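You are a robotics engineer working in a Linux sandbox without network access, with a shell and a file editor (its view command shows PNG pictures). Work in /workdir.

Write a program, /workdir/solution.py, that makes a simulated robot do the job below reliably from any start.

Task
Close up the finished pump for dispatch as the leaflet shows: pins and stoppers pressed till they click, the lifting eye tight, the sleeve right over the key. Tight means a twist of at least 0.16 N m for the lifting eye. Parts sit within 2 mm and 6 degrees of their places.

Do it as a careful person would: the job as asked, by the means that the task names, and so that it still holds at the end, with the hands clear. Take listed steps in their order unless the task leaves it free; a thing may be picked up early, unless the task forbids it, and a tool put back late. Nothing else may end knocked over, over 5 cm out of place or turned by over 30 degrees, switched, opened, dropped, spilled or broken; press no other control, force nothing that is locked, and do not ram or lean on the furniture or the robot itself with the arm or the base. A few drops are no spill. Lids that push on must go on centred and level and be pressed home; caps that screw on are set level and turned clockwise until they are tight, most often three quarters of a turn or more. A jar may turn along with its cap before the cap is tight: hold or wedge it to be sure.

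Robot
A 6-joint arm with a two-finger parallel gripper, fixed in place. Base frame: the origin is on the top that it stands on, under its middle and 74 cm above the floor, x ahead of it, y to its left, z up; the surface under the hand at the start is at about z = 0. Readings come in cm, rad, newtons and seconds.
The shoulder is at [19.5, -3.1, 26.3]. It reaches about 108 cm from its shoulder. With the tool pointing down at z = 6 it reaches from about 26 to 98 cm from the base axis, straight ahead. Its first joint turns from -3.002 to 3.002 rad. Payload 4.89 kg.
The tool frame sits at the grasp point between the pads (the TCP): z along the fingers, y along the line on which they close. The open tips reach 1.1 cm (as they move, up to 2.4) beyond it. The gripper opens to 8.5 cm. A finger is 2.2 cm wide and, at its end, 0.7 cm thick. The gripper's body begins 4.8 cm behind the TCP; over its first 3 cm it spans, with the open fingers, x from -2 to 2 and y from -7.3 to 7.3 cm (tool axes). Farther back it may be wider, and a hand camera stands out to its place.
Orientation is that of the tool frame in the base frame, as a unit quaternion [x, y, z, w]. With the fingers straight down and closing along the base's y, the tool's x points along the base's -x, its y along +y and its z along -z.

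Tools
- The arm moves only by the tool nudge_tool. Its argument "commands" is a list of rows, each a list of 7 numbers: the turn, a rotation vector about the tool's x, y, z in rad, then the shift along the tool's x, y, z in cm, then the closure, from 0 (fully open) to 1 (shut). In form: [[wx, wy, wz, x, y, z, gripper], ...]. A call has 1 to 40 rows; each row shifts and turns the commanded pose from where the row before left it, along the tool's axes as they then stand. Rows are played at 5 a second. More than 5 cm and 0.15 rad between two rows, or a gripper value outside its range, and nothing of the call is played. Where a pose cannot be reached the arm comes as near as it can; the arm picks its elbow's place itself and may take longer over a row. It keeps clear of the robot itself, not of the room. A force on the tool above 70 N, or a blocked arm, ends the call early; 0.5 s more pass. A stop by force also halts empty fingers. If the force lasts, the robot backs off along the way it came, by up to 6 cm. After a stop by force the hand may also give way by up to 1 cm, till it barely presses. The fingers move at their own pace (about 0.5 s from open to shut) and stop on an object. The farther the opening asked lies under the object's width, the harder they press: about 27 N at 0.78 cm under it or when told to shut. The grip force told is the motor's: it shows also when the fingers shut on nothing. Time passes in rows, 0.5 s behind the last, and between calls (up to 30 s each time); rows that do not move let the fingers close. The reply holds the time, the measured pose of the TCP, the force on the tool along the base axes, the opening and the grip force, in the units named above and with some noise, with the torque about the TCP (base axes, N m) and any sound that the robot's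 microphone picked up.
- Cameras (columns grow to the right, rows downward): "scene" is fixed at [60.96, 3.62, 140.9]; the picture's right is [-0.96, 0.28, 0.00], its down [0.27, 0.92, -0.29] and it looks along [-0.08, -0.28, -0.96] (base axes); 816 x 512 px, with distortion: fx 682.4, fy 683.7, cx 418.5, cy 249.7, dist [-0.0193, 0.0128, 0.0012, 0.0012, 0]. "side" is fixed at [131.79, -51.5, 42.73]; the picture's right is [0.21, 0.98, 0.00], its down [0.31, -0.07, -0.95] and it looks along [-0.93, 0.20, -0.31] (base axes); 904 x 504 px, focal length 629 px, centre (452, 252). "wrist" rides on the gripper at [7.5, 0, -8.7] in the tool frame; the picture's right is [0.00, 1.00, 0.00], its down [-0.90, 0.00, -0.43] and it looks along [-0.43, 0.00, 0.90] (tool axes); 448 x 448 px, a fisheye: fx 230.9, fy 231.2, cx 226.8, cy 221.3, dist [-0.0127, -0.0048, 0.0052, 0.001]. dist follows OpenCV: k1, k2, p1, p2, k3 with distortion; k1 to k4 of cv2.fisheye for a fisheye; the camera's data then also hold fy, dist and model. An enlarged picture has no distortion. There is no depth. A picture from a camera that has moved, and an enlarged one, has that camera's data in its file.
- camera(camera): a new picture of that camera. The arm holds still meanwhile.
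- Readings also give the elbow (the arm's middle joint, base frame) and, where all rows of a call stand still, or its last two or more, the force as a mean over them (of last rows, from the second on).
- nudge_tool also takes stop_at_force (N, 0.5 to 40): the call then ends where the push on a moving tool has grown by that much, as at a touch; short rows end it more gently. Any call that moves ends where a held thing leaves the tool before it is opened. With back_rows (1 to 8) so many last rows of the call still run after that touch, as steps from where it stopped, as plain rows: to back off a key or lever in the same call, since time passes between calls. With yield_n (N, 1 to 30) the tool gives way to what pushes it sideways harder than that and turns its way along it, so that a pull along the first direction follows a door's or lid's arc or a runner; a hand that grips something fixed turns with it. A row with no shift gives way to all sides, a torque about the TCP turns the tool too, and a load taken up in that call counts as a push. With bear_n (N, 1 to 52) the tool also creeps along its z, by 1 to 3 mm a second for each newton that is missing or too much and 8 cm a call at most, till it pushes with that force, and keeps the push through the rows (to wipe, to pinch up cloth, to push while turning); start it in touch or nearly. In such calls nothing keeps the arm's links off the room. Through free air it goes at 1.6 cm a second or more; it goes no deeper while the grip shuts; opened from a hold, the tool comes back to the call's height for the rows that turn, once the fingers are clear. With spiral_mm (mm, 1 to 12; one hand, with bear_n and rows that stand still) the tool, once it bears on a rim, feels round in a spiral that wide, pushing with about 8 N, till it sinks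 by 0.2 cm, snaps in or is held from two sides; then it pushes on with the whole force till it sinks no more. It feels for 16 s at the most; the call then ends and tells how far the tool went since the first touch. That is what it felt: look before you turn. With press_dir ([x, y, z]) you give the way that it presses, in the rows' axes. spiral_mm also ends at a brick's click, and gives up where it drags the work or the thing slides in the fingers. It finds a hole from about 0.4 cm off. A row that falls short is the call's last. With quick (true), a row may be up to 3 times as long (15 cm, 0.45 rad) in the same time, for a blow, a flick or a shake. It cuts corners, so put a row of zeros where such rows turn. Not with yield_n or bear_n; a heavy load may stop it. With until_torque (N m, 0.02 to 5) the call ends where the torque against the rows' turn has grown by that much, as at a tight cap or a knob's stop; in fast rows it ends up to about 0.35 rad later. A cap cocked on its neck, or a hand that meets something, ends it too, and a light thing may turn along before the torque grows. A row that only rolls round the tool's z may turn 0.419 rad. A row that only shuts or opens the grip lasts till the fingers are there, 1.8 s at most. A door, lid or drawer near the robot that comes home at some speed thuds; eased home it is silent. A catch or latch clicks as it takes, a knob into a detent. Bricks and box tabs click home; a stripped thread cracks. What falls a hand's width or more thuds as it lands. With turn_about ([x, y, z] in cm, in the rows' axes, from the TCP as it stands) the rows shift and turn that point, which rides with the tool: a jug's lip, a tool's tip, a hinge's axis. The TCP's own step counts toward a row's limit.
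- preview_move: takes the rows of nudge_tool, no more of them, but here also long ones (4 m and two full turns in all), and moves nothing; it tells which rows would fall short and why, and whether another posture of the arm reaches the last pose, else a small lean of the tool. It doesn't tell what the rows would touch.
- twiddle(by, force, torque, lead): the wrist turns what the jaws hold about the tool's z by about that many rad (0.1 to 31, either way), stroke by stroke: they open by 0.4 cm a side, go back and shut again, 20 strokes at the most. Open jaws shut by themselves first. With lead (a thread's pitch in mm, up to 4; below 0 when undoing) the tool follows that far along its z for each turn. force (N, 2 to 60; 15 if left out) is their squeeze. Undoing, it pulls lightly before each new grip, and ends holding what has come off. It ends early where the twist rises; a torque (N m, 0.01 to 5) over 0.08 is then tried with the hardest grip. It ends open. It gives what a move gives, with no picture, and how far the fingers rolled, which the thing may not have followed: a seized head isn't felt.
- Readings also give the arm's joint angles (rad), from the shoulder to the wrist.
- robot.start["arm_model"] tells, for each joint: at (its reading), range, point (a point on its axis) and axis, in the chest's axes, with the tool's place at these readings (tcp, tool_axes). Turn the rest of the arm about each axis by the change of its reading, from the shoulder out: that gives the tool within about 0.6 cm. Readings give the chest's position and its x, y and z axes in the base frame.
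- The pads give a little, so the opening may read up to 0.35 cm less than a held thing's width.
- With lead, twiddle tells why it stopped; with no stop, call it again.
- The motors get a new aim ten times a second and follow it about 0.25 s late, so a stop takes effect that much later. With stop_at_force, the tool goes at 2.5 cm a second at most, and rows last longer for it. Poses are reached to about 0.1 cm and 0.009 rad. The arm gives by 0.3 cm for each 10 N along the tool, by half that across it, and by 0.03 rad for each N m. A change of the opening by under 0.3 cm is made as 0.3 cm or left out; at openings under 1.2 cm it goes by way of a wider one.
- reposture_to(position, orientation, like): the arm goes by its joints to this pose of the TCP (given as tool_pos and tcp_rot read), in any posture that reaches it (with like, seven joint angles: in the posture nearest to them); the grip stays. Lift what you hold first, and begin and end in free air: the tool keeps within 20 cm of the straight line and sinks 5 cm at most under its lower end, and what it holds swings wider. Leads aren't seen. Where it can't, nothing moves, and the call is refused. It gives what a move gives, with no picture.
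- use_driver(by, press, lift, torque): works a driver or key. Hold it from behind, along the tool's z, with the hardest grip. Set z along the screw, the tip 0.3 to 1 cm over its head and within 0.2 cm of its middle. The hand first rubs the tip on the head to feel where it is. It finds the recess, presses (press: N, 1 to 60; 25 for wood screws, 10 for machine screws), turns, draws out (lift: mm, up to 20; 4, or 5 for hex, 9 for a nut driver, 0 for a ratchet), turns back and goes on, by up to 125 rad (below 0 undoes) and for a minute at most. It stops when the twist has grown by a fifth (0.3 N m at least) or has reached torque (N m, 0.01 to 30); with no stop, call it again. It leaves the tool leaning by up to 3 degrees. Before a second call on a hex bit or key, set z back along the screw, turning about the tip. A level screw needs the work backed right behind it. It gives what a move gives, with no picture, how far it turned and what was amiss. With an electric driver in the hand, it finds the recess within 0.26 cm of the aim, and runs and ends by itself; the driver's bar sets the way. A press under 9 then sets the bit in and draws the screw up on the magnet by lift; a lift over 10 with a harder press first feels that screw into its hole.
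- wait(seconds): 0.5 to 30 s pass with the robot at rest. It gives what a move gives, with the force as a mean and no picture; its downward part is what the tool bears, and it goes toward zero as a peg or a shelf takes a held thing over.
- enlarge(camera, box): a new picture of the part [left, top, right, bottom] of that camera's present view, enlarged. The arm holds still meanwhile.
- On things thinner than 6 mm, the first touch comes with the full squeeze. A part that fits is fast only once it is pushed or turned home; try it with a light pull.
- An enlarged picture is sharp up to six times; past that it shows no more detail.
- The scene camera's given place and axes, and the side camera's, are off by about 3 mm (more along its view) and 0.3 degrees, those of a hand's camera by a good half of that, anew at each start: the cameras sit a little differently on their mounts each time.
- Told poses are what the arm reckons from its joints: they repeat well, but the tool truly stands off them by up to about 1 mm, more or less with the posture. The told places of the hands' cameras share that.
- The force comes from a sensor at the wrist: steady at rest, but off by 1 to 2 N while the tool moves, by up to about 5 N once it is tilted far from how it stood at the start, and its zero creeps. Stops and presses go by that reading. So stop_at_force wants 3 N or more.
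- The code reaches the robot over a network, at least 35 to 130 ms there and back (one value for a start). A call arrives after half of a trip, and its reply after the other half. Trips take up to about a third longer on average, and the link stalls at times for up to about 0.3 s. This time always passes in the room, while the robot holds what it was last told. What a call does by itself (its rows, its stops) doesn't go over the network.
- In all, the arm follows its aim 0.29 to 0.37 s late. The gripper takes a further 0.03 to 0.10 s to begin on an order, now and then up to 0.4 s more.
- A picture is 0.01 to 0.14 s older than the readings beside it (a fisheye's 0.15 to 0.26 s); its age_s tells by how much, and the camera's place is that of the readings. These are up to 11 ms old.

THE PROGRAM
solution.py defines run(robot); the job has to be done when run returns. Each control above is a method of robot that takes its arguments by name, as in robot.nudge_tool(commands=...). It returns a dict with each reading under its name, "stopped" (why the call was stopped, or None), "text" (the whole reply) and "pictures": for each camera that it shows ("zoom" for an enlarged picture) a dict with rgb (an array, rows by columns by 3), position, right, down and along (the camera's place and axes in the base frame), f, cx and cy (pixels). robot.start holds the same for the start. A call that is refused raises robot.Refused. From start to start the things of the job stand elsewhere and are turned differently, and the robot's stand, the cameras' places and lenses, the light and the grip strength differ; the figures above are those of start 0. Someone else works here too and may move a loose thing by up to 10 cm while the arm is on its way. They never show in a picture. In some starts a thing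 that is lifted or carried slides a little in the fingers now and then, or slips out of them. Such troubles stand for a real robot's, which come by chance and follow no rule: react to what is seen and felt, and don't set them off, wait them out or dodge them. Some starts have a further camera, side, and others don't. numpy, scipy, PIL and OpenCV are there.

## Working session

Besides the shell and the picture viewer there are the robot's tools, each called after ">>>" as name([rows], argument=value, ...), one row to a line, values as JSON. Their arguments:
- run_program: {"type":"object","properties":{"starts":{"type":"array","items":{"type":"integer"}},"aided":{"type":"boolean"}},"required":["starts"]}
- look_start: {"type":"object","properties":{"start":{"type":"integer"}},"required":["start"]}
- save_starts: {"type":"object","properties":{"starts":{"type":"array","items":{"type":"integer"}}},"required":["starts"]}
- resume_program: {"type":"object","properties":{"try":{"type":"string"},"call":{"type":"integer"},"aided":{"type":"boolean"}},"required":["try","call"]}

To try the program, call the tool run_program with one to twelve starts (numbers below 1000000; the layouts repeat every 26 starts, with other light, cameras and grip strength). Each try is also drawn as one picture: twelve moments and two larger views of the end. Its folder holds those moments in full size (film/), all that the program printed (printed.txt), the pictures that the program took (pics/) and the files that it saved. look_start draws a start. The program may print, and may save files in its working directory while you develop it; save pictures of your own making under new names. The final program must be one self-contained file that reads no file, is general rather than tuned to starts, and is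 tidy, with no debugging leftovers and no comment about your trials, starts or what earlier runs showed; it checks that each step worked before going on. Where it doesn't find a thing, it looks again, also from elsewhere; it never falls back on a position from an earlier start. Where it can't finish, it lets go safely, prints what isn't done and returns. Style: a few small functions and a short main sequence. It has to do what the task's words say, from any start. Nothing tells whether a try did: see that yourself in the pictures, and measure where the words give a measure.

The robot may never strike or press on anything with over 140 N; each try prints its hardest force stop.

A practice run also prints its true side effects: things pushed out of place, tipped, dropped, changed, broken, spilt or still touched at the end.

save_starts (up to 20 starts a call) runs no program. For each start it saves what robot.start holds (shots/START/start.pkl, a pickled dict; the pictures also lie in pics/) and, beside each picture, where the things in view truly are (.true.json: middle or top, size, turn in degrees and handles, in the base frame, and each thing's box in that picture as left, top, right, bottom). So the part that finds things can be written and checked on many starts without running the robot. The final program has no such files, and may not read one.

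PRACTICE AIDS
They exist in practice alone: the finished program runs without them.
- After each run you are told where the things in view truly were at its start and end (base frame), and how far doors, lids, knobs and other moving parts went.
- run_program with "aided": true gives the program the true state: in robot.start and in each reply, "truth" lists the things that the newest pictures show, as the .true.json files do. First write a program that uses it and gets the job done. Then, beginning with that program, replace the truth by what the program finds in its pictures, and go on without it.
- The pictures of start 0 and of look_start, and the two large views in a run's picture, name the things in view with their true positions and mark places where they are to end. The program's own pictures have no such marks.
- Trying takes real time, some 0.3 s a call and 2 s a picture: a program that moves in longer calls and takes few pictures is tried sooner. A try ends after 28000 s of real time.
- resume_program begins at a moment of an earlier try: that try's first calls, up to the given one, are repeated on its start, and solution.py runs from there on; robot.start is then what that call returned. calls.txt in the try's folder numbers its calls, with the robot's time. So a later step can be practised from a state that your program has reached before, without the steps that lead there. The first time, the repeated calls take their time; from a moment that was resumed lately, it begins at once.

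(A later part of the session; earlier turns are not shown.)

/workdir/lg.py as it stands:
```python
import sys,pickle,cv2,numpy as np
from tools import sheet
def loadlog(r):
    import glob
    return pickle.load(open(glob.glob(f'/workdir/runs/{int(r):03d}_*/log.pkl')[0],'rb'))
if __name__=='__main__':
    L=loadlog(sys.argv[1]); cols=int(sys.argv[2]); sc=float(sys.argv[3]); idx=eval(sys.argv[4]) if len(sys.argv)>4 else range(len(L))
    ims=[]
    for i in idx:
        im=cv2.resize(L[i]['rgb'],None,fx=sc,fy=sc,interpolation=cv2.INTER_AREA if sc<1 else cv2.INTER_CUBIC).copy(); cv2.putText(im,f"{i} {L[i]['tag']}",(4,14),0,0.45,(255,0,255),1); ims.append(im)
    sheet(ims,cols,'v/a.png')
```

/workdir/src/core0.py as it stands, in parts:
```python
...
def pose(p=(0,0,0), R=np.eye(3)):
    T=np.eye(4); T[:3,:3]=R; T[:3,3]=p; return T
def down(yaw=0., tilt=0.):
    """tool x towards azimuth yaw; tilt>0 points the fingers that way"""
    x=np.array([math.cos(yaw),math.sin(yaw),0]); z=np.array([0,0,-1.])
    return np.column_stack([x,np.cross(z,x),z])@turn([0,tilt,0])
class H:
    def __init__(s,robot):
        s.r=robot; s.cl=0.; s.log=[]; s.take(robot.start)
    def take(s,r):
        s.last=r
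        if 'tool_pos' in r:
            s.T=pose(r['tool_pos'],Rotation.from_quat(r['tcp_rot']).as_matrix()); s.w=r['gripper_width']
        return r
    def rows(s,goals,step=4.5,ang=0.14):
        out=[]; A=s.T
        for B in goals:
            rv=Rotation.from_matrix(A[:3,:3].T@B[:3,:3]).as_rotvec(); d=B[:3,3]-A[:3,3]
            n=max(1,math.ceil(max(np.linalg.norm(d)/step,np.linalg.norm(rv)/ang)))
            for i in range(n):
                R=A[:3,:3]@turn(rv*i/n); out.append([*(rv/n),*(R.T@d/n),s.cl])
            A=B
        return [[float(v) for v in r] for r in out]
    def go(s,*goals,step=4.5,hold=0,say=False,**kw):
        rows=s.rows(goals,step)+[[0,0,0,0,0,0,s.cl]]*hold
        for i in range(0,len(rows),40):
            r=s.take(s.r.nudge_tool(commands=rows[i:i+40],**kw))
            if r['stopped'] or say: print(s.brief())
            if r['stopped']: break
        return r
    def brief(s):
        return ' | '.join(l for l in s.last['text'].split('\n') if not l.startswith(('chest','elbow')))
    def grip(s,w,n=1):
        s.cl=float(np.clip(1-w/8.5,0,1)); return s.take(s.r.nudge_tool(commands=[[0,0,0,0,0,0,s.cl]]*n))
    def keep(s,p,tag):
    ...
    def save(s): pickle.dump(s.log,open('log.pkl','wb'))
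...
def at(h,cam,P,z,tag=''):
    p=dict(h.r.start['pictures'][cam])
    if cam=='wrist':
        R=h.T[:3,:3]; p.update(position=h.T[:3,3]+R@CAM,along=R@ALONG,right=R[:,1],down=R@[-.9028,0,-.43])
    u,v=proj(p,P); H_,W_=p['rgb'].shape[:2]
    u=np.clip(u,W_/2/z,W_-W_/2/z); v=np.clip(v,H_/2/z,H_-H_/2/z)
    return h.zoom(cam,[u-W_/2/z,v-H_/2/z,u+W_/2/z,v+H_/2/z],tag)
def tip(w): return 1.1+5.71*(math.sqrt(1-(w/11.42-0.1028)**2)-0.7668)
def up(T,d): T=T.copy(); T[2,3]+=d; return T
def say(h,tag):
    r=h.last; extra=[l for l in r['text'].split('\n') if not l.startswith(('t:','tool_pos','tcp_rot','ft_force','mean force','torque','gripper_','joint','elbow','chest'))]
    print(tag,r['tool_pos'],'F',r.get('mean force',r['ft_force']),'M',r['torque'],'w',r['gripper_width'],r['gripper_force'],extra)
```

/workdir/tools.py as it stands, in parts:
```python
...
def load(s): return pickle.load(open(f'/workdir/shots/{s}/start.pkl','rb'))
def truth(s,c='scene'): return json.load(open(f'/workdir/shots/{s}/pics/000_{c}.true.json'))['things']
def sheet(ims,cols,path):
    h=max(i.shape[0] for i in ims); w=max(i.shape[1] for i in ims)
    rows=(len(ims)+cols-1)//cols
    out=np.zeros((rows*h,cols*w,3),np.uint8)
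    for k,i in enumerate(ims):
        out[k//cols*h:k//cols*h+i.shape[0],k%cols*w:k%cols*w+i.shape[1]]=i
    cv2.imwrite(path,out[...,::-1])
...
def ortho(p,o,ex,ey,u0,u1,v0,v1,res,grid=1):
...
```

```bash
cd /workdir; head -42 runs/007_start7/printed.txt | cut -c1-330; python3 - <<'E'
from lg import *
L=loadlog(7); ims=[]
for i in [0,1,4,5,10,11,16,17,22,23,28,29,32,33,36,37,40,41,46,47]:
    p=L[i]; im=p['rgb']; im=cv2.resize(im[:,200:704] if im.shape[1]>500 else im,(330,330),interpolation=cv2.INTER_AREA); cv2.putText(im,f"{i} {p['tag']}",(4,14),0,0.45,(255,0,255),1); ims.append(im)
sheet(ims,5,'v/a.png')
E
```

```text
t: 4.5 | tool_pos: [46.38, -15.54, 6.16] | tcp_rot: [0.099, 0.995, 0.001, -0.003] | ft_force: [1.0, -1.4, 0.7] | torque: [0.1, 0.01, -0.08] | gripper_width: 5.71 | gripper_force: 0.1 | joint angles: [-0.681, 0.36, 0.0, 2.351, 2.704, 1.573, -0.482] | joints allow a turn about the tool's z of: [3.491, -2.443] | stops so far: 1, th
large port seal [46.49, -16.06, 4.23] F [1.8, -18.3, 11.4] M [1.26, 0.03, -0.09] w 5.57 0.0 ['stops so far: 1, the hardest at 70 N']
light [46.41, -15.72, 4.06] F [-0.34, -10.66, 9.72] M [0.96, -0.01, 0.05] w 4.41 0.1 ['stops so far: 1, the hardest at 70 N']
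lifted [46.33, -15.33, 6.73] F [0.5, -0.3, -0.4] M [0.04, 0.09, 0.0] w 4.44 0.0 ['stops so far: 1, the hardest at 70 N']
at port [62.18, -4.49, 15.4] F [0.1, -0.3, -0.2] M [0.05, 0.01, 0.01] w 4.44 0.0 ['stops so far: 1, the hardest at 70 N']
open [62.18, -4.49, 15.41] F [0.1, -0.49, -0.11] M [0.06, 0.04, 0.0] w 5.57 0.0 ['stops so far: 1, the hardest at 70 N']
small port seal [52.58, -16.54, 3.87] F [-0.3, -0.2, 0.3] M [0.02, -0.04, 0.01] w 4.44 0.1 ['stops so far: 1, the hardest at 70 N']
light [52.57, -16.55, 3.89] F [-0.13, -0.37, 0.86] M [-0.01, 0.02, 0.0] w 3.19 0.6 ['stops so far: 1, the hardest at 70 N']
lifted [52.56, -16.53, 6.88] F [0.1, -0.3, -0.6] M [0.05, 0.02, -0.02] w 3.16 0.1 ['stops so far: 1, the hardest at 70 N']
at port [50.14, -4.51, 15.6] F [0.0, -0.7, 0.6] M [0.12, 0.0, 0.0] w 3.16 0.1 ['stops so far: 1, the hardest at 70 N']
open [50.14, -4.51, 15.6] F [-0.1, -0.75, 0.35] M [0.12, -0.01, 0.0] w 4.23 0.0 ['stops so far: 1, the hardest at 70 N']
large port cover [30.5, -13.17, 5.49] F [0.2, -0.7, 0.8] M [0.1, 0.02, 0.01] w 3.97 0.0 ["out of reach, approached as far as the arm can: row 2 (row 2: the arm would meet the robot's body; short by 0.7 cm and 0.0 rad)", 'stops so far: 1, the hardest at 70 N']
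gripped [30.5, -13.17, 5.49] F [0.24, -0.83, 0.73] M [0.14, 0.05, 0.02] w 0.0 24.4 ['stops so far: 1, the hardest at 70 N']
touch [62.17, -4.49, 15.72] F [-0.5, -0.1, 0.3] M [0.03, -0.06, 0.01] w 0.0 24.1 ['stops so far: 1, the hardest at 70 N']
left [62.15, -4.5, 20.71] F [-0.1, -0.2, -0.3] M [0.04, -0.02, -0.01] w 4.0 0.0 ['stops so far: 1, the hardest at 70 N']
small port cover [55.02, 11.46, 3.92] F [0.2, -0.4, 0.9] M [0.06, 0.04, 0.02] w 4.0 0.1 ['stops so far: 1, the hardest at 70 N']
gripped [55.02, 11.46, 3.94] F [-0.04, -0.59, 1.38] M [0.07, 0.02, 0.0] w 2.0 29.5 ['stops so far: 1, the hardest at 70 N']
t: 77.9 | tool_pos: [50.17, -4.55, 16.34] | tcp_rot: [0.707, 0.707, 0.0, 0.0] | ft_force: [0.0, -0.5, 1.3] | torque: [0.08, 0.02, 0.01] | gripper_width: 2.0 | gripper_force: 30.3 | joint angles: [-0.408, 0.115, 0.0, 2.251, 2.367, 1.571, 1.162] | joints allow a turn about the tool's z of: [1.745, -4.189] | stops so far: 1, the ha
touch [50.17, -4.55, 16.34] F [0.0, -0.5, 1.3] M [0.08, 0.02, 0.01] w 2.0 30.3 ['stops so far: 1, the hardest at 70 N', "stopped in row 8: the force on the tool changed by as much as was asked; the commanded pose now lies on the row's line, as far along as the tool got"]
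left [50.12, -4.49, 21.33] F [-0.1, -0.6, -0.3] M [0.11, -0.01, 0.0] w 4.03 0.0 ['stops so far: 1, the hardest at 70 N']
pin [80.42, -20.76, 4.9] F [0.06, -0.1, 0.95] M [0.04, 0.0, 0.01] w 1.39 30.2 ['stops so far: 1, the hardest at 70 N']
push [64.02, -8.03, 17.64] F [1.53, -0.77, 3.22] M [-0.01, -0.14, 0.01] w 1.39 30.0 ['stops so far: 1, the hardest at 70 N']
push [64.02, -8.02, 17.46] F [3.42, -0.89, 5.71] M [-0.04, -0.07, 0.01] w 1.39 29.8 ['stops so far: 1, the hardest at 70 N']
push [64.03, -8.02, 17.1] F [4.59, -1.76, 6.79] M [0.05, -0.18, 0.01] w 1.39 29.8 ['stops so far: 1, the hardest at 70 N']
push [64.01, -8.03, 16.94] F [5.98, -1.98, 9.39] M [0.01, -0.17, 0.01] w 1.39 30.0 ['stops so far: 1, the hardest at 70 N']
push [63.97, -8.06, 16.47] F [6.48, -2.88, 8.67] M [0.0, -0.24, 0.01] w 1.39 29.8 ['heard: snap', 'stops so far: 1, the hardest at 70 N']
push [63.96, -8.02, 16.27] F [7.0, -4.76, 8.51] M [-0.03, -0.25, 0.01] w 1.39 28.9 ['stops so far: 1, the hardest at 70 N']
push [63.96, -8.04, 16.05] F [8.13, -5.04, 8.66] M [-0.12, -0.37, 0.01] w 1.39 29.6 ['stops so far: 1, the hardest at 70 N']
push [63.99, -8.04, 16.0] F [7.54, -5.39, 12.86] M [-0.09, -0.26, 0.0] w 1.39 29.2 ['stops so far: 1, the hardest at 70 N']
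push [63.96, -7.97, 15.93] F [6.27, -6.19, 23.12] M [-0.11, -0.19, 0.01] w 1.39 30.2 ['stops so far: 1, the hardest at 70 N']
press [63.93, -7.99, 18.26] F [0.52, -0.35, -0.14] M [0.08, 0.11, 0.01] w 0.0 24.1 ['stops so far: 1, the hardest at 70 N']
press [64.03, -7.99, 17.9] F [0.15, -0.29, 0.39] M [0.03, 0.02, 0.0] w 0.0 24.6 ['stops so far: 1, the hardest at 70 N']
press [63.93, -7.99, 17.79] F [0.39, -0.29, 0.64] M [0.03, 0.05, 0.0] w 0.0 24.0 ['stops so far: 1, the hardest at 70 N']
press [63.92, -7.99, 17.61] F [0.09, -0.41, 0.47] M [0.08, 0.02, 0.0] w 0.0 23.7 ['stops so far: 1, the hardest at 70 N']
press [63.93, -8.0, 17.49] F [-0.28, -0.5, 0.73] M [0.06, -0.05, 0.01] w 0.0 24.7 ['stops so far: 1, the hardest at 70 N']
press [64.01, -8.02, 17.18] F [0.05, -0.36, 0.39] M [0.06, 0.0, 0.01] w 0.0 24.1 ['stops so far: 1, the hardest at 70 N']
press [63.92, -7.98, 16.95] F [0.22, -0.74, 0.45] M [0.15, 0.04, 0.01] w 0.0 24.0 ['stops so far: 1, the hardest at 70 N']
press [63.94, -8.0, 16.87] F [-0.16, -0.77, 1.84] M [0.1, 0.02, 0.01] w 0.0 19.5 ['stops so far: 1, the hardest at 70 N']
press [63.96, -8.03, 16.86] F [-1.73, -0.95, 7.75] M [0.06, 0.05, 0.02] w 0.0 20.4 ['stops so far: 1, the hardest at 70 N']
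press [64.0, -8.04, 16.85] F [-3.67, 0.24, 17.75] M [0.03, 0.1, 0.02] w 0.0 19.6 ['stops so far: 1, the hardest at 70 N']
press [64.01, -8.01, 16.82] F [-5.77, -0.18, 30.3] M [0.03, 0.22, 0.01] w 0.0 20.0 ['stops so far: 1, the hardest at 70 N']
press [64.03, -8.01, 16.78] F [-7.89, 1.59, 48.9] M [0.13, 0.21, 0.01] w 0.0 19.7 ['stops so far: 1, the hardest at 70 N']
```

View /workdir/v/a.png

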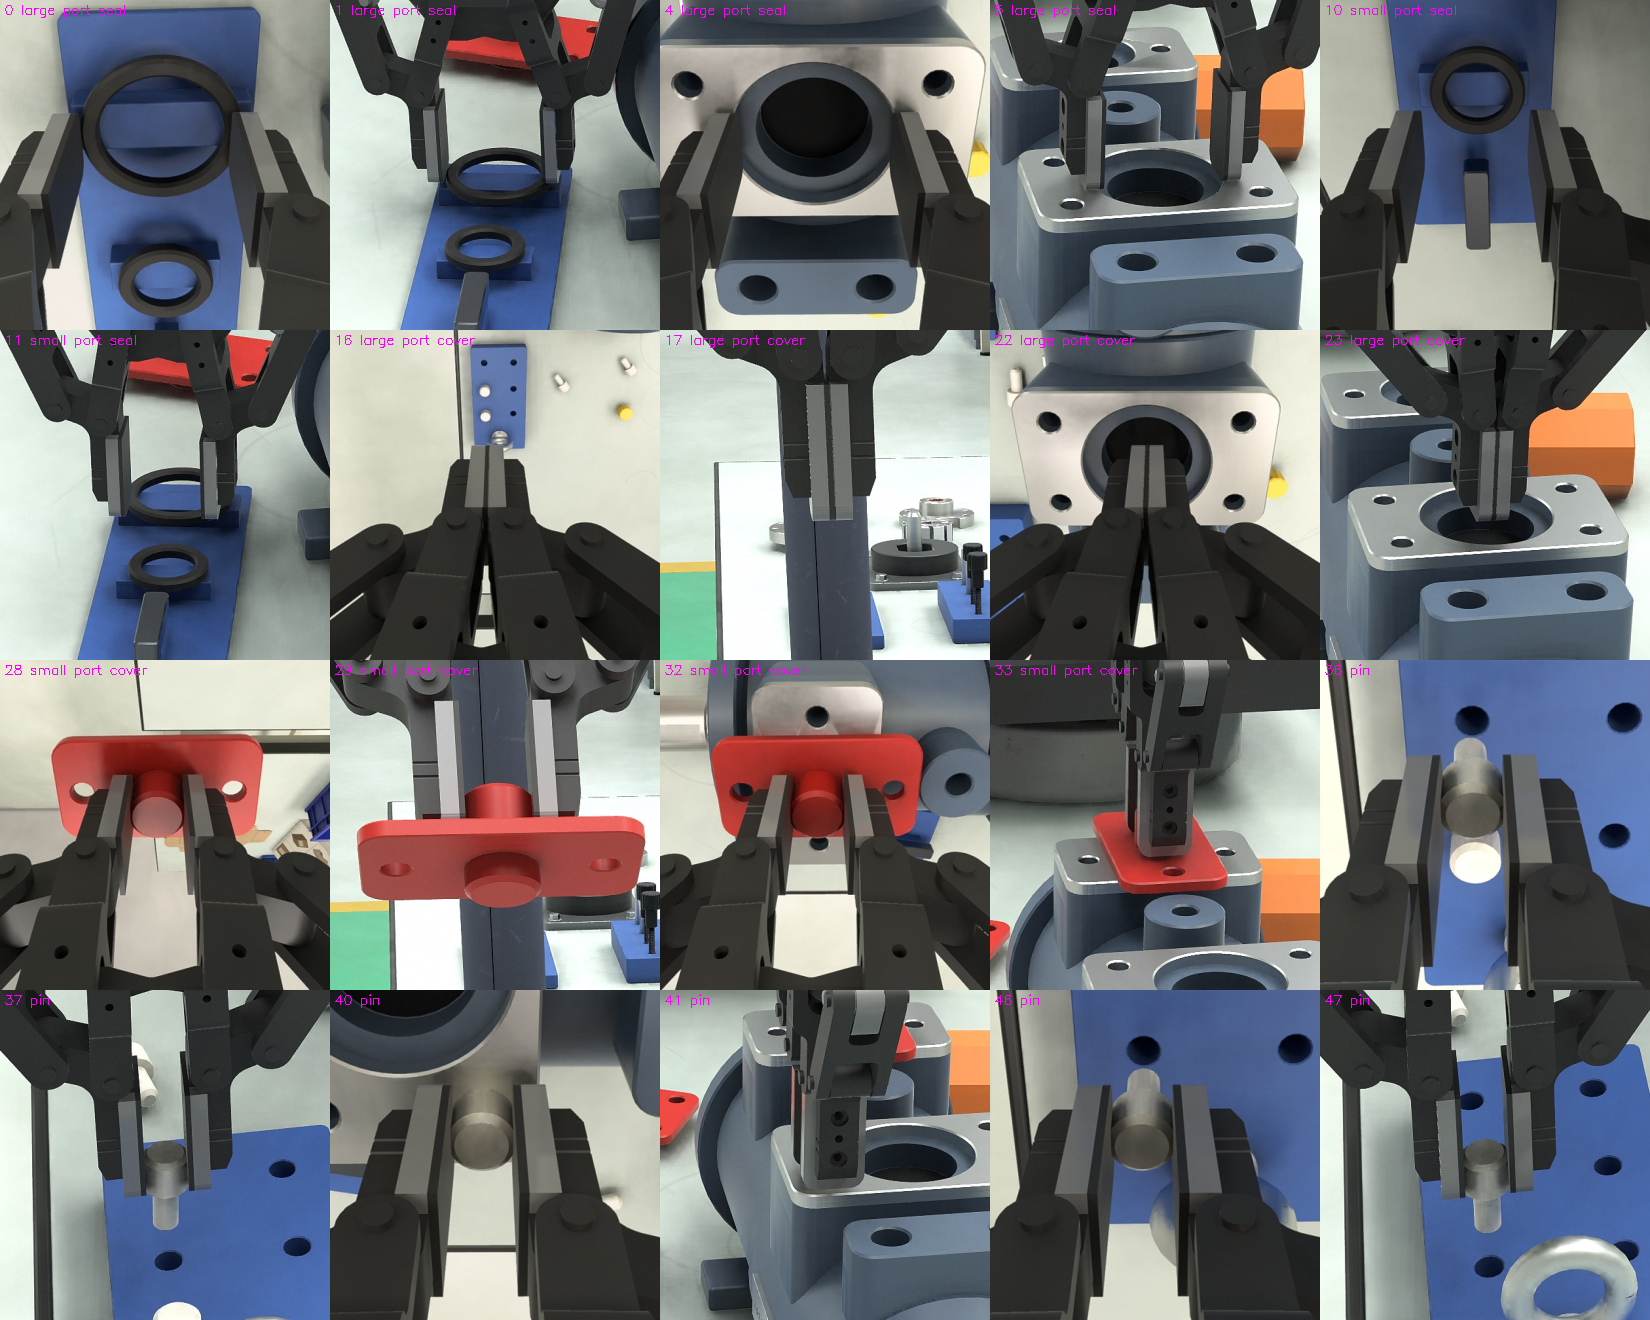

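```bash
cd /workdir
python3 - <<'E'
s=open('/workdir/src/core0.py').read()
s=s.replace("s.take(robot.start)","s.take(robot.start); s.C=s.T.copy()")
s=s.replace("out=[]; A=s.T","out=[]; A=s.C")
s=s.replace("""            if r['stopped'] or say: print(s.brief())
            if r['stopped']: break
        return r""","""            if r['stopped']: break
        s.C=s.T.copy() if r['stopped'] or 'out of reach' in r['text'] or 'bear_n' in kw else goals[-1].copy()
        return r
    def settle(s,G):
        s.go(G,hold=1)
        if np.linalg.norm(s.T[:3,3]-G[:3,3])>0.03: s.C=s.T.copy(); s.go(G,hold=1)""")
s=s.replace("'elbow','chest'))]","'elbow','chest','stops so'))]")
open('/workdir/src/core0.py','w').write(s)
E
cat > src/e4.py <<'E'
def run(robot):
    h=H(robot)
    T={}
    for t in robot.start['truth']: T.setdefault(t['name'],[]).append(t)
    PX,PY=55,-4.5
    def pic(tag,z=3): 
        at(h,'wrist',h.T[:3,3]+2*h.T[:3,2],z,tag); at(h,'side',h.T[:3,3]+2*h.T[:3,2],6,tag)
    def over(G,zt=24): h.go(up(h.C,max(0,zt-h.T[2,3])),up(G,zt-G[2,3]),up(G,2),hold=1); h.settle(up(G,2)); h.go(G,step=1,hold=1)
    def push(tag,n,lim,d=0.2,dirn=(0,0,-1)):
        for k in range(n):
            G=h.C.copy(); G[:3,3]+=d*np.array(dirn); h.go(G,step=0.2,hold=3); say(h,tag)
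            if -np.dot(h.last['mean force'],dirn)>lim: break
    try:
        for n,d,px in [('large port seal',4.7,7.15),('small port seal',3.4,-4.85)]:
            c=T[n][0]['centre']; h.grip(d+.5)
            over(pose([c[0],c[1],1.1+tip(d)],down(math.pi/2-0.19))); say(h,n)
            for sq in (0.4,0.8):
                h.grip(d-sq,3); say(h,'light')
            pic(n)
            h.go(up(h.C,3),hold=1); say(h,'lifted'); pic(n)
            over(pose([PX+px,PY,13.3+tip(d)],down(math.pi))); say(h,'at port'); pic(n)
            h.grip(d+0.8,2); say(h,'open'); h.go(up(h.C,3),hold=1); pic(n)
        c=T['dust stopper'][0]['centre']; h.grip(3)
        over(pose([c[0],c[1],1.1+tip(2)],down(math.pi))); h.grip(0,2); say(h,'stopper')
        over(pose([PX+13.55,PY-2.1,13.3+1.1+tip(2)],down(math.pi/2))); pic('stopper',4)
        push('stopper',10,25); pic('stopper',4); h.grip(3,2)
        c=T['lifting eye'][0]['centre']
        over(pose([c[0],c[1],3.3+tip(1)],down(math.pi/2)),20); h.grip(0,2); say(h,'eye'); h.go(up(h.C,4),hold=1); pic('eye')
        over(pose([PX+.75,PY,13.2+1.5+1.1+tip(1)],down(math.pi/2))); pic('eye')
        push('eye',10,6); pic('eye')
        for k in range(3):
            h.take(robot.twiddle(by=12,force=15,torque=0.25,lead=1.5)); say(h,'twiddle'); h.C=h.T.copy(); print(h.last['tcp_rot'],h.last['joint angles']); pic('eye')
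            if 'twist' in h.last['text']: break
        h.grip(2.4,2); c=T['shaft key'][0]['centre']
        over(pose([c[0],c[1],1.85+tip(1)],down(math.pi-.19)),26); h.grip(0,2); say(h,'key'); h.go(up(h.C,3),hold=1); pic('key')
        over(pose([PX-13.25,PY,7.7+.6+tip(1)],down(math.pi)),26); pic('key')
        push('key',5,8,0.15); pic('key'); h.grip(2,2); h.go(up(h.C,3),hold=1); pic('key')
        h.grip(0,2); h.go(pose([PX-13.25,PY,8.6+tip(0)],down(math.pi))); push('keytop',8,8,0.15)
    finally: h.save()
E
cat src/core0.py src/e4.py > solution.py
```

```text
(no output)
```

>>> run_program(starts=[7], aided=true)

```text
start 7: the program ran to its end; ended at 311 s after 125 calls; force stops 0; side effects: dp key is still touched; picture: runs/008_start7/film.png
truly, at the start (base frame, cm): large port seal middle [46.3, -15.4, 1.7], turned -11.0 degrees; large port cover middle [30.5, -13.1, 1.5], turned 153.0 degrees; small port seal middle [52.6, -16.6, 1.7], turned -11.0 degrees; small port cover middle [55.0, 11.5, 1.5], turned -101.0 degrees; shaft key middle [57.5, -17.6, 1.9], turned -11.0 degrees; shaft sleeve middle [33.4, 6.5, 2.5], turned -98.0 degrees; push pin middle [63.6, -14.1, 0.7], turned 84.0 degrees; push pin middle [80.4, -20.8, 1.9], turned 1.0 degrees; push pin middle [84.2, -20.7, 1.9], turned 1.0 degrees; push pin middle [79.9, -9.9, 0.7], turned 128.0 degrees; push pin middle [69.0, -21.2, 0.7], turned -75.0 degrees; push pin middle [77.5, -0.7, 0.7], turned 131.0 degrees; dust stopper middle [71.4, 5.1, 1.1], turned 33.0 degrees; dust stopper middle [84.3, -0.3, 1.1], turned 3.0 degrees; lifting eye middle [88.0, -18.7, 3.6], turned 91.0 degrees; seal rest middle [51.4, -16.4, 0.7], turned -11.0 degrees
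truly, at the end (base frame, cm): large port seal middle [46.5, -15.5, 1.7], turned -11.0 degrees; large port cover middle [30.5, -13.1, 1.5], turned 153.0 degrees; small port seal middle [50.2, -4.4, 12.9], turned 90.0 degrees; small port cover middle [55.0, 11.5, 1.5], turned -101.0 degrees; shaft key middle [41.5, -4.5, 8.0], turned 1.0 degrees; shaft sleeve middle [33.4, 6.5, 2.5], turned -98.0 degrees; push pin middle [63.6, -14.1, 0.7], turned 84.0 degrees; push pin middle [80.4, -20.8, 1.9], turned 1.0 degrees; push pin middle [84.2, -20.7, 1.9], turned 1.0 degrees; push pin middle [79.9, -9.9, 0.7], turned 128.0 degrees; push pin middle [69.0, -21.2, 0.7], turned -75.0 degrees; push pin middle [77.5, -0.7, 0.7], turned 131.0 degrees; dust stopper middle [68.6, -6.6, 13.4], turned -56.0 degrees; dust stopper middle [84.3, -0.3, 1.1], turned 3.0 degrees; lifting eye middle [55.8, -4.5, 15.6], turned 10.0 degrees; finished pump middle [55.0, -4.5, 6.6], turned 0.0 degrees
n [50.23, -4.4, 15.63] F [-0.41, -0.2, 0.44] M [0.03, -0.08, 0.01] w 4.21 0.0 []
stopper [71.54, 5.25, 3.85] F [5.11, 4.45, 8.15] M [-0.5, 0.29, 0.2] w 2.0 29.6 []
stopper [68.59, -6.59, 16.96] F [-2.18, -2.85, 7.91] M [0.05, 0.1, 0.02] w 2.0 30.2 []
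stopper [68.58, -6.72, 16.85] F [-3.17, -2.63, 10.32] M [0.04, 0.07, 0.02] w 2.0 29.6 []
stopper [68.58, -6.72, 16.84] F [-5.27, -4.39, 15.02] M [-0.05, 0.13, 0.02] w 2.0 29.9 []
stopper [68.57, -6.7, 16.16] F [-2.91, -4.84, 6.59] M [0.0, 0.25, 0.01] w 2.0 29.7 ['heard: snap']
stopper [68.58, -6.71, 16.15] F [-1.99, -2.87, 7.87] M [0.04, 0.26, 0.03] w 2.0 29.7 []
stopper [68.58, -6.71, 16.15] F [-3.47, -2.31, 12.49] M [0.1, 0.33, -0.01] w 2.0 30.6 []
stopper [68.58, -6.7, 16.14] F [-5.99, -4.37, 17.12] M [0.04, 0.31, -0.03] w 2.0 29.6 []
stopper [68.59, -6.72, 16.14] F [-6.64, -1.71, 21.48] M [0.11, 0.32, -0.01] w 2.0 30.1 []
stopper [68.59, -6.71, 16.13] F [-9.01, -3.53, 26.1] M [0.08, 0.31, 0.01] w 2.0 30.0 []
eye [88.01, -18.67, 5.69] F [0.23, -0.52, 0.75] M [0.09, 0.04, 0.01] w 0.87 30.1 []
eye [55.74, -4.53, 18.04] F [0.2, -0.79, -0.36] M [0.1, 0.07, 0.01] w 0.87 29.6 []
eye [55.74, -4.51, 17.76] F [2.71, 0.66, 0.11] M [0.08, -0.06, 0.01] w 0.87 29.4 []
eye [55.77, -4.49, 17.71] F [1.98, 0.95, 2.05] M [0.05, -0.01, 0.03] w 0.87 29.6 []
eye [55.77, -4.49, 17.71] F [3.59, 3.21, 8.06] M [0.05, -0.01, 0.03] w 0.87 30.0 []
twiddle [55.79, -4.56, 17.65] F [-0.05, -0.7, 0.35] M [0.1, -0.01, 0.01] w 1.57 0.1 ['fingers rolled: 8.831', 'strokes: 5']
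[0.463, 0.886, 0.004, -0.007] [-0.368, 0.213, 0.0, 2.079, 2.278, 1.562, 0.597]
twiddle [55.8, -4.56, 17.5] F [-0.14, -0.76, 0.2] M [0.11, 0.0, 0.01] w 1.57 0.0 ['fingers rolled: 12.008', 'strokes: 6']
[0.196, 0.981, 0.004, -0.005] [-0.367, 0.215, 0.0, 2.082, 2.288, 1.564, 0.028]
twiddle [55.81, -4.58, 17.31] F [-0.44, -0.09, 0.19] M [0.01, -0.07, 0.01] w 1.57 0.0 ['fingers rolled: 12.008', 'strokes: 5']
[0.996, 0.086, 0.003, -0.006] [-0.37, 0.215, 0.0, 2.093, 2.306, 1.557, 2.599]
key [57.48, -17.59, 4.23] F [0.16, -0.38, 0.82] M [0.03, 0.02, 0.02] w 0.99 30.1 []
key [41.73, -4.59, 10.61] F [0.43, -0.26, 3.32] M [0.08, 0.12, 0.01] w 0.99 30.0 []
key [41.74, -4.6, 10.6] F [0.08, 0.03, 7.05] M [0.08, 0.18, 0.0] w 0.99 29.6 []
key [41.78, -4.62, 10.53] F [-0.01, 0.61, 8.74] M [0.0, 0.24, 0.01] w 0.99 29.8 []
keytop [41.75, -4.49, 11.01] F [-0.91, -0.11, 5.8] M [0.1, 0.04, 0.01] w 0.0 19.7 []
keytop [41.75, -4.49, 11.01] F [-2.0, 0.51, 9.59] M [0.13, 0.1, 0.0] w 0.0 20.0 []
```

```bash
cd /workdir; head -13 runs/008_start7/printed.txt | cut -c1-230; cat > sq.py <<'E'
from lg import *
L=loadlog(sys.argv[1]); ims=[]; n=int(sys.argv[3])
for i in (eval(sys.argv[4]) if len(sys.argv)>4 else range(len(L))):
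    p=L[i]; im=p['rgb']; hh,ww=im.shape[:2]; im=cv2.resize(im[:,(ww-hh)//2:(ww+hh)//2],(n,n),interpolation=cv2.INTER_AREA); cv2.putText(im,f"{i} {p['tag']}",(4,14),0,0.45,(255,0,255),1); ims.append(im)
sheet(ims,int(sys.argv[2]),'v/a.png')
E
python3 sq.py 8 6 290 "[0,1,3,8,9,11,12,13,14,15,16,17,18,19,20,21,23,25,27,29,32,33,36,37,38,39]"
```

```text
large port seal [46.52, -15.13, 4.44] F [-0.4, 11.3, 34.8] M [1.77, -0.53, 0.12] w 5.25 0.1 []
light [46.51, -15.16, 4.47] F [-0.82, 10.96, 34.11] M [1.79, -0.58, 0.25] w 4.32 0.1 []
light [46.51, -15.16, 4.47] F [-0.92, 11.5, 35.76] M [1.88, -0.6, 0.24] w 3.92 0.1 []
lifted [46.29, -15.44, 6.26] F [0.1, -0.4, 0.2] M [0.07, 0.01, 0.0] w 3.92 0.0 []
at port [62.1, -4.54, 15.48] F [-0.6, 0.0, 2.5] M [0.03, 0.06, -0.01] w 3.92 0.1 []
open [62.1, -4.55, 15.48] F [-0.09, -0.3, 0.74] M [0.04, 0.02, 0.0] w 5.51 0.1 []
small port seal [52.61, -16.63, 3.41] F [-0.8, -0.8, 1.5] M [0.11, 0.01, -0.01] w 3.92 0.1 []
light [52.61, -16.63, 3.43] F [-0.48, -0.63, 1.55] M [0.05, -0.03, 0.02] w 3.04 0.4 []
light [52.63, -16.63, 3.49] F [-0.72, -0.37, 1.81] M [0.07, -0.01, 0.01] w 2.52 2.0 []
lifted [52.63, -16.62, 6.43] F [-0.2, -0.5, -0.7] M [0.07, -0.03, 0.0] w 2.52 1.1 []
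at port [50.23, -4.39, 15.63] F [-0.4, -0.1, 0.5] M [0.01, -0.06, 0.01] w 2.52 1.9 []
open [50.23, -4.4, 15.63] F [-0.41, -0.2, 0.44] M [0.03, -0.08, 0.01] w 4.21 0.0 []
stopper [71.54, 5.25, 3.85] F [5.11, 4.45, 8.15] M [-0.5, 0.29, 0.2] w 2.0 29.6 []
```

View /workdir/v/a.png

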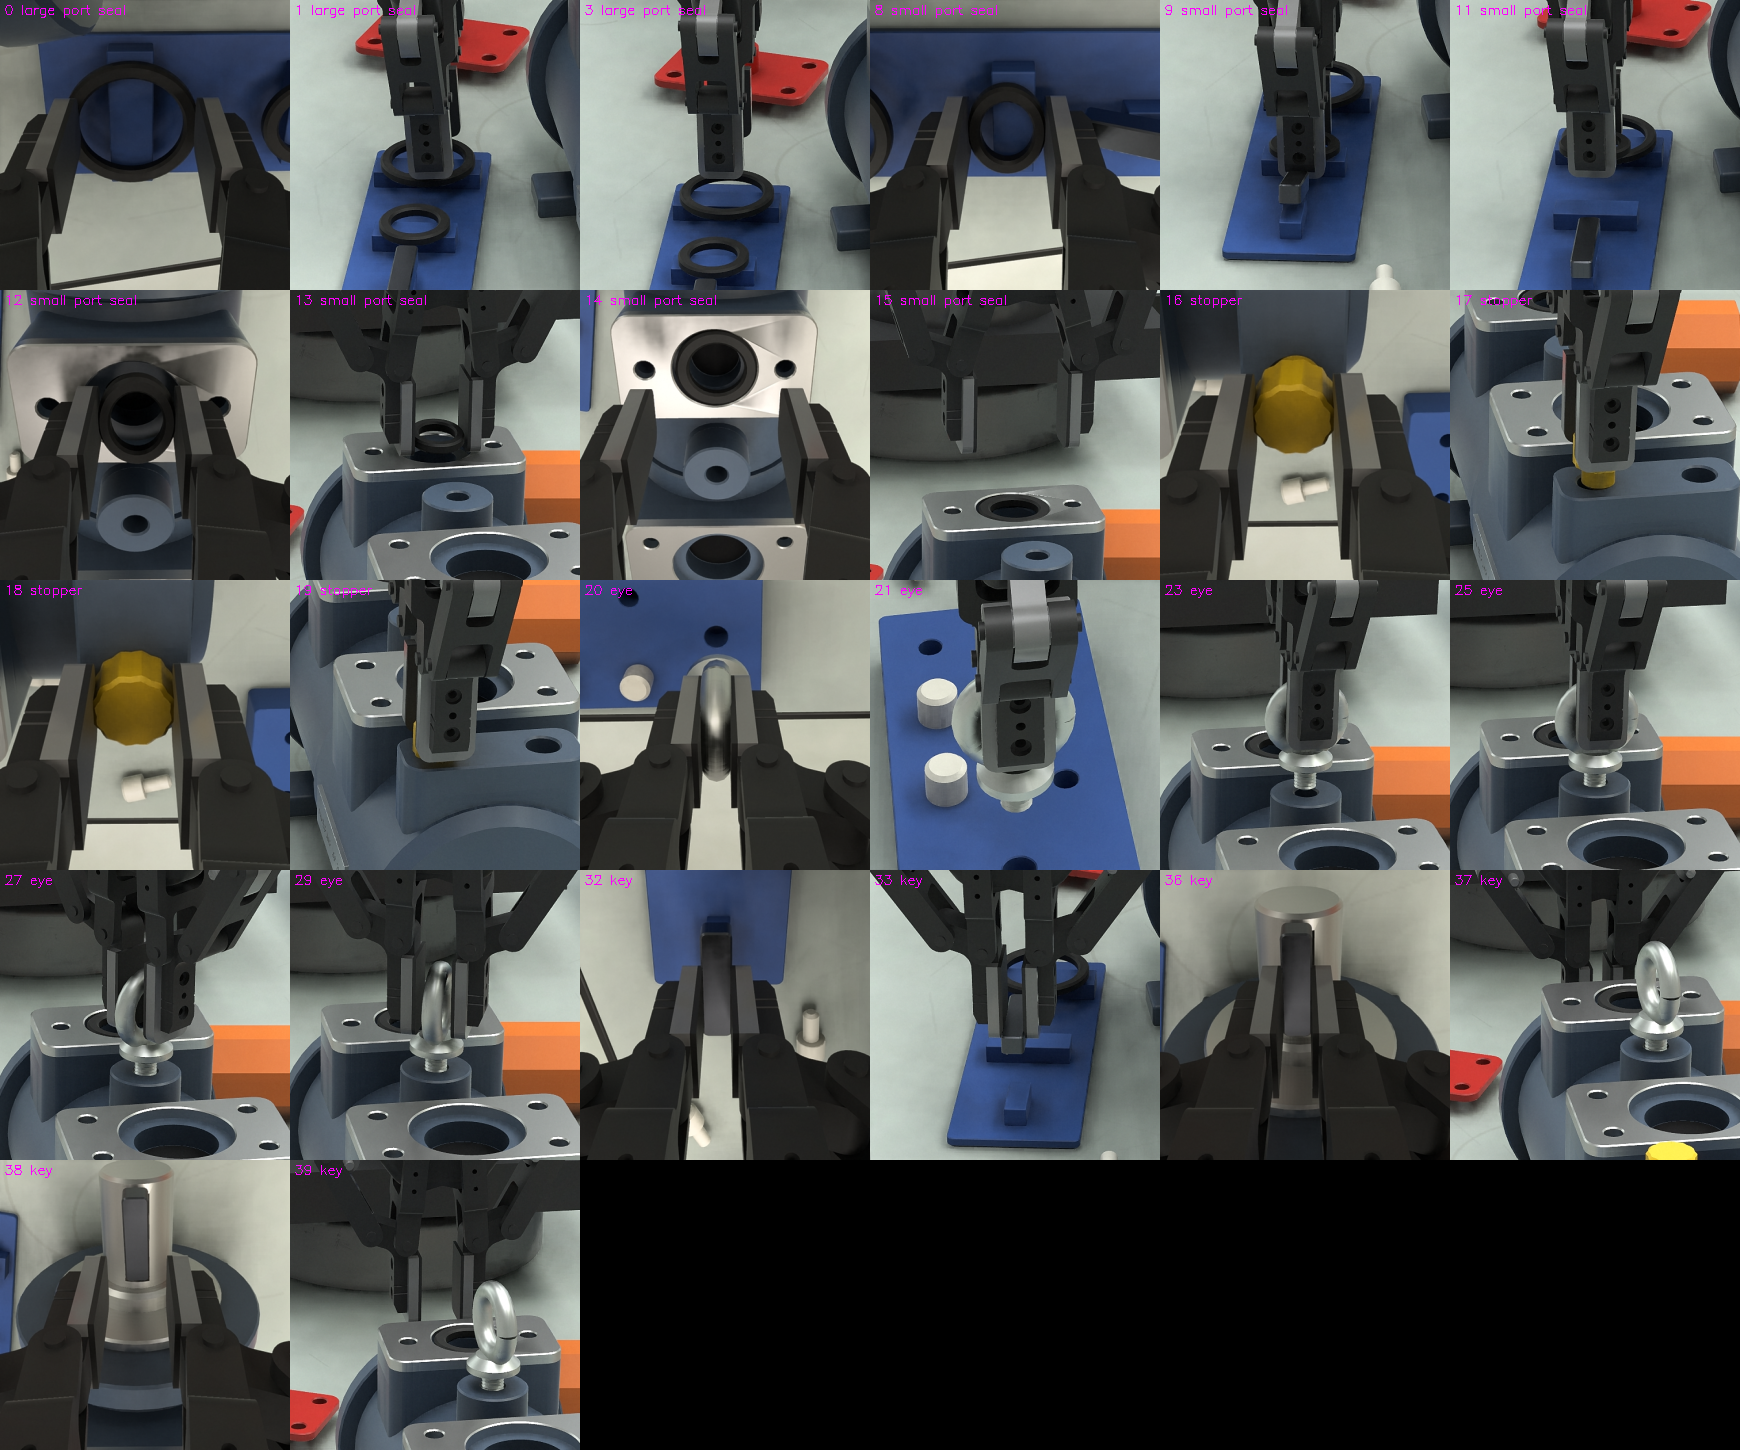

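```bash
cd /workdir
cat > m5.py <<'E'
from tools import *
X,Y=[1,0,0],[0,1,0]
ims=[ortho(load(s)['pictures']['scene'],[0,0,10],X,Y,-35,35,-40,30,0.14,5) for s in (13,9,0)]
for s in (0,9,19):
    d=load(s); L=[t for c in('scene','side','wrist') for t in truth(s,c) if t['name']=='leaflet'][0]; a=np.radians(L['yaw']); ex=np.array([np.cos(a),np.sin(a),0]); ey=np.array([-np.sin(a),np.cos(a),0])
    ims.append(ortho(d['pictures']['scene'],[*L['centre'][:2],0],ex,ey,-35,35,-35,35,0.14,5))
sheet(ims,3,'v/a.png')
E
python3 m5.py
cat > src/e5.py <<'E'
def run(robot):
    h=H(robot)
    h.go(pose([50,0,30],down(math.pi)),hold=1)
    for G in [pose([20,0,4],down(math.pi)),pose([110,0,4],down(math.pi))]:
        A=G.copy(); A[0,3]=50
        r=robot.preview_move(commands=h.rows([A,G],3)); print(r['text'],list(r))
E
cat src/core0.py src/e5.py > solution.py
```

```text
(no output)
```

View /workdir/v/a.png

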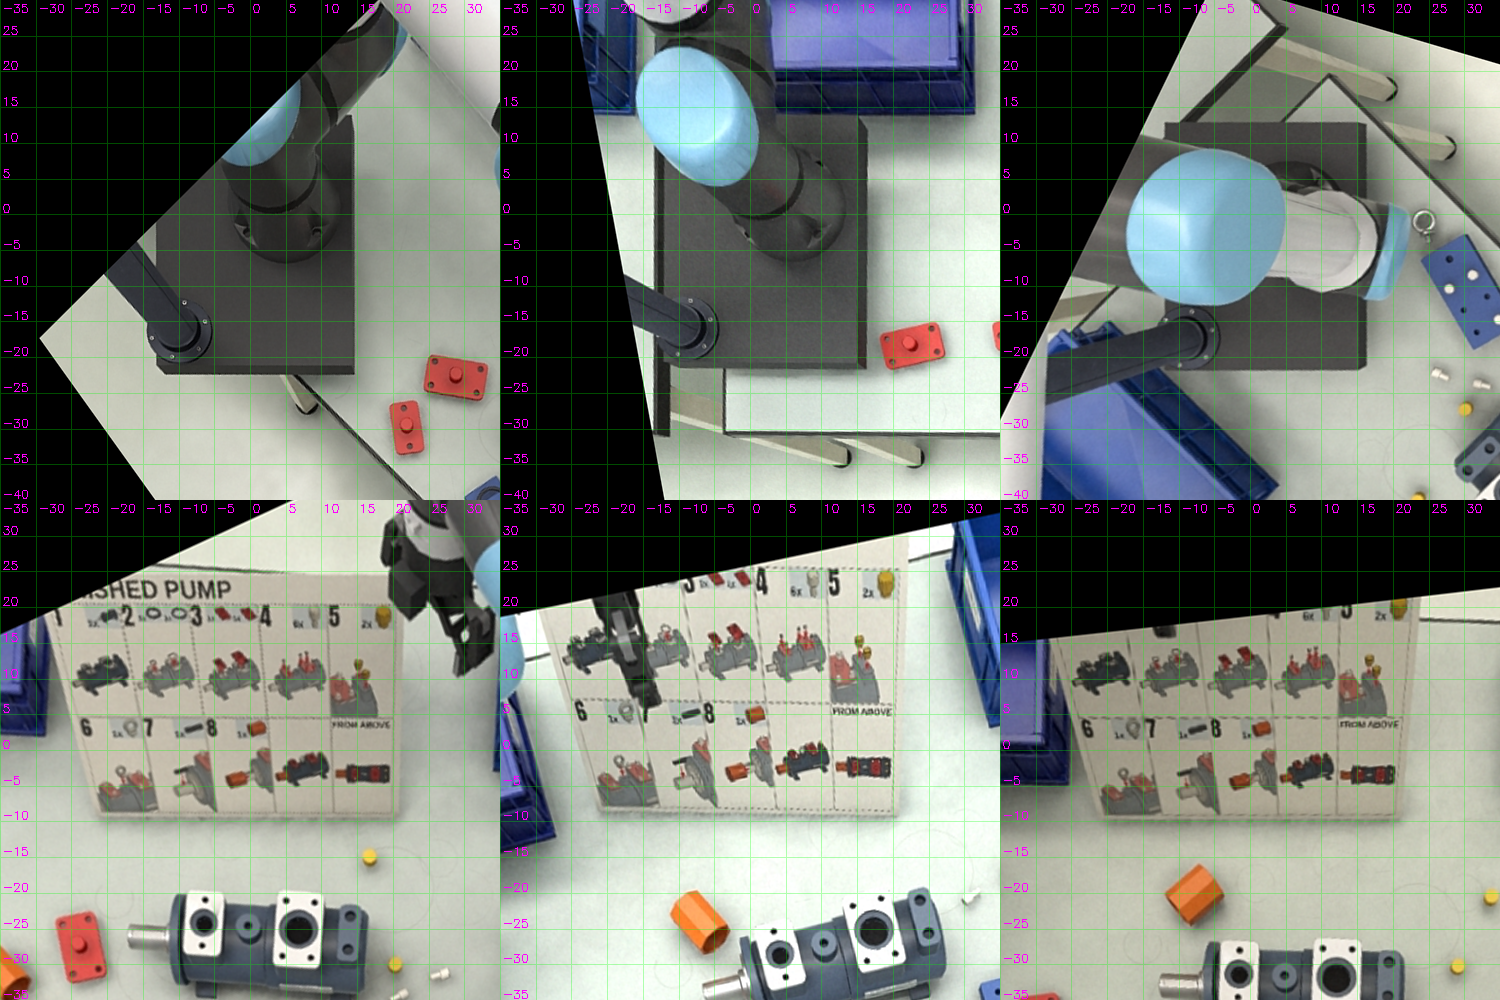

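>>> run_program(starts=[22])

```text
start 22: the program ran to its end; ended at 3 s after 3 calls; force stops 0; side effects: none; picture: runs/009_start22/film.png
truly, at the start (base frame, cm): large port seal middle [59.2, -23.3, 1.7], turned 4.0 degrees; large port cover middle [30.2, -11.6, 1.5], turned -85.0 degrees; small port seal middle [65.6, -22.9, 1.7], turned 4.0 degrees; small port cover middle [34.6, -23.1, 1.5], turned -149.0 degrees; shaft key middle [70.6, -22.5, 1.9], turned 4.0 degrees; shaft sleeve middle [35.9, 0.3, 2.5], turned 96.0 degrees; push pin middle [89.4, -25.6, 0.7], turned -140.0 degrees; push pin middle [86.6, -21.5, 1.9], turned 0.0 degrees; push pin middle [96.7, -24.1, 0.7], turned -44.0 degrees; push pin middle [82.8, -17.5, 1.9], turned 0.0 degrees; push pin middle [86.6, -17.5, 1.9], turned 0.0 degrees; push pin middle [91.4, -9.9, 0.7], turned 28.0 degrees; dust stopper middle [74.5, 7.3, 1.1], turned 177.0 degrees; dust stopper middle [81.8, -12.5, 1.1], turned -71.0 degrees; lifting eye middle [103.4, -17.9, 0.9], turned -178.0 degrees; finished pump middle [60.0, -9.5, 6.6], turned 0.0 degrees
truly, at the end (base frame, cm): large port seal middle [59.2, -23.3, 1.7], turned 4.0 degrees; large port cover middle [30.2, -11.6, 1.5], turned -85.0 degrees; small port seal middle [65.6, -22.9, 1.7], turned 4.0 degrees; small port cover middle [34.6, -23.1, 1.5], turned -149.0 degrees; shaft key middle [70.6, -22.5, 1.9], turned 4.0 degrees; shaft sleeve middle [35.9, 0.3, 2.5], turned 96.0 degrees; push pin middle [89.4, -25.6, 0.7], turned -140.0 degrees; push pin middle [86.6, -21.5, 1.9], turned 0.0 degrees; push pin middle [96.7, -24.1, 0.7], turned -44.0 degrees; push pin middle [82.8, -17.5, 1.9], turned 0.0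 degrees; push pin middle [86.6, -17.5, 1.9], turned 0.0 degrees; push pin middle [91.4, -9.9, 0.7], turned 28.0 degrees; dust stopper middle [74.5, 7.3, 1.1], turned 177.0 degrees; dust stopper middle [81.8, -12.5, 1.1], turned -71.0 degrees; lifting eye middle [103.4, -17.9, 0.9], turned -178.0 degrees; finished pump middle [60.0, -9.5, 6.6], turned 0.0 degrees
would fall short: row 15, 16, 17, 18, 19 (row 15: the arm would meet the robot's body; short by 2.1 cm and 0.0 rad; no clear posture reaches the last pose from here) ['stopped', 'text', 'would fall short', 'pictures']
would fall short: row 26, 27, 28, 29 (row 26: joint 3 at its end (1 is at the shoulder); short by 2.2 cm and 0.0 rad; no clear posture reaches the last pose from here) ['stopped', 'text', 'would fall short', 'pictures']
```

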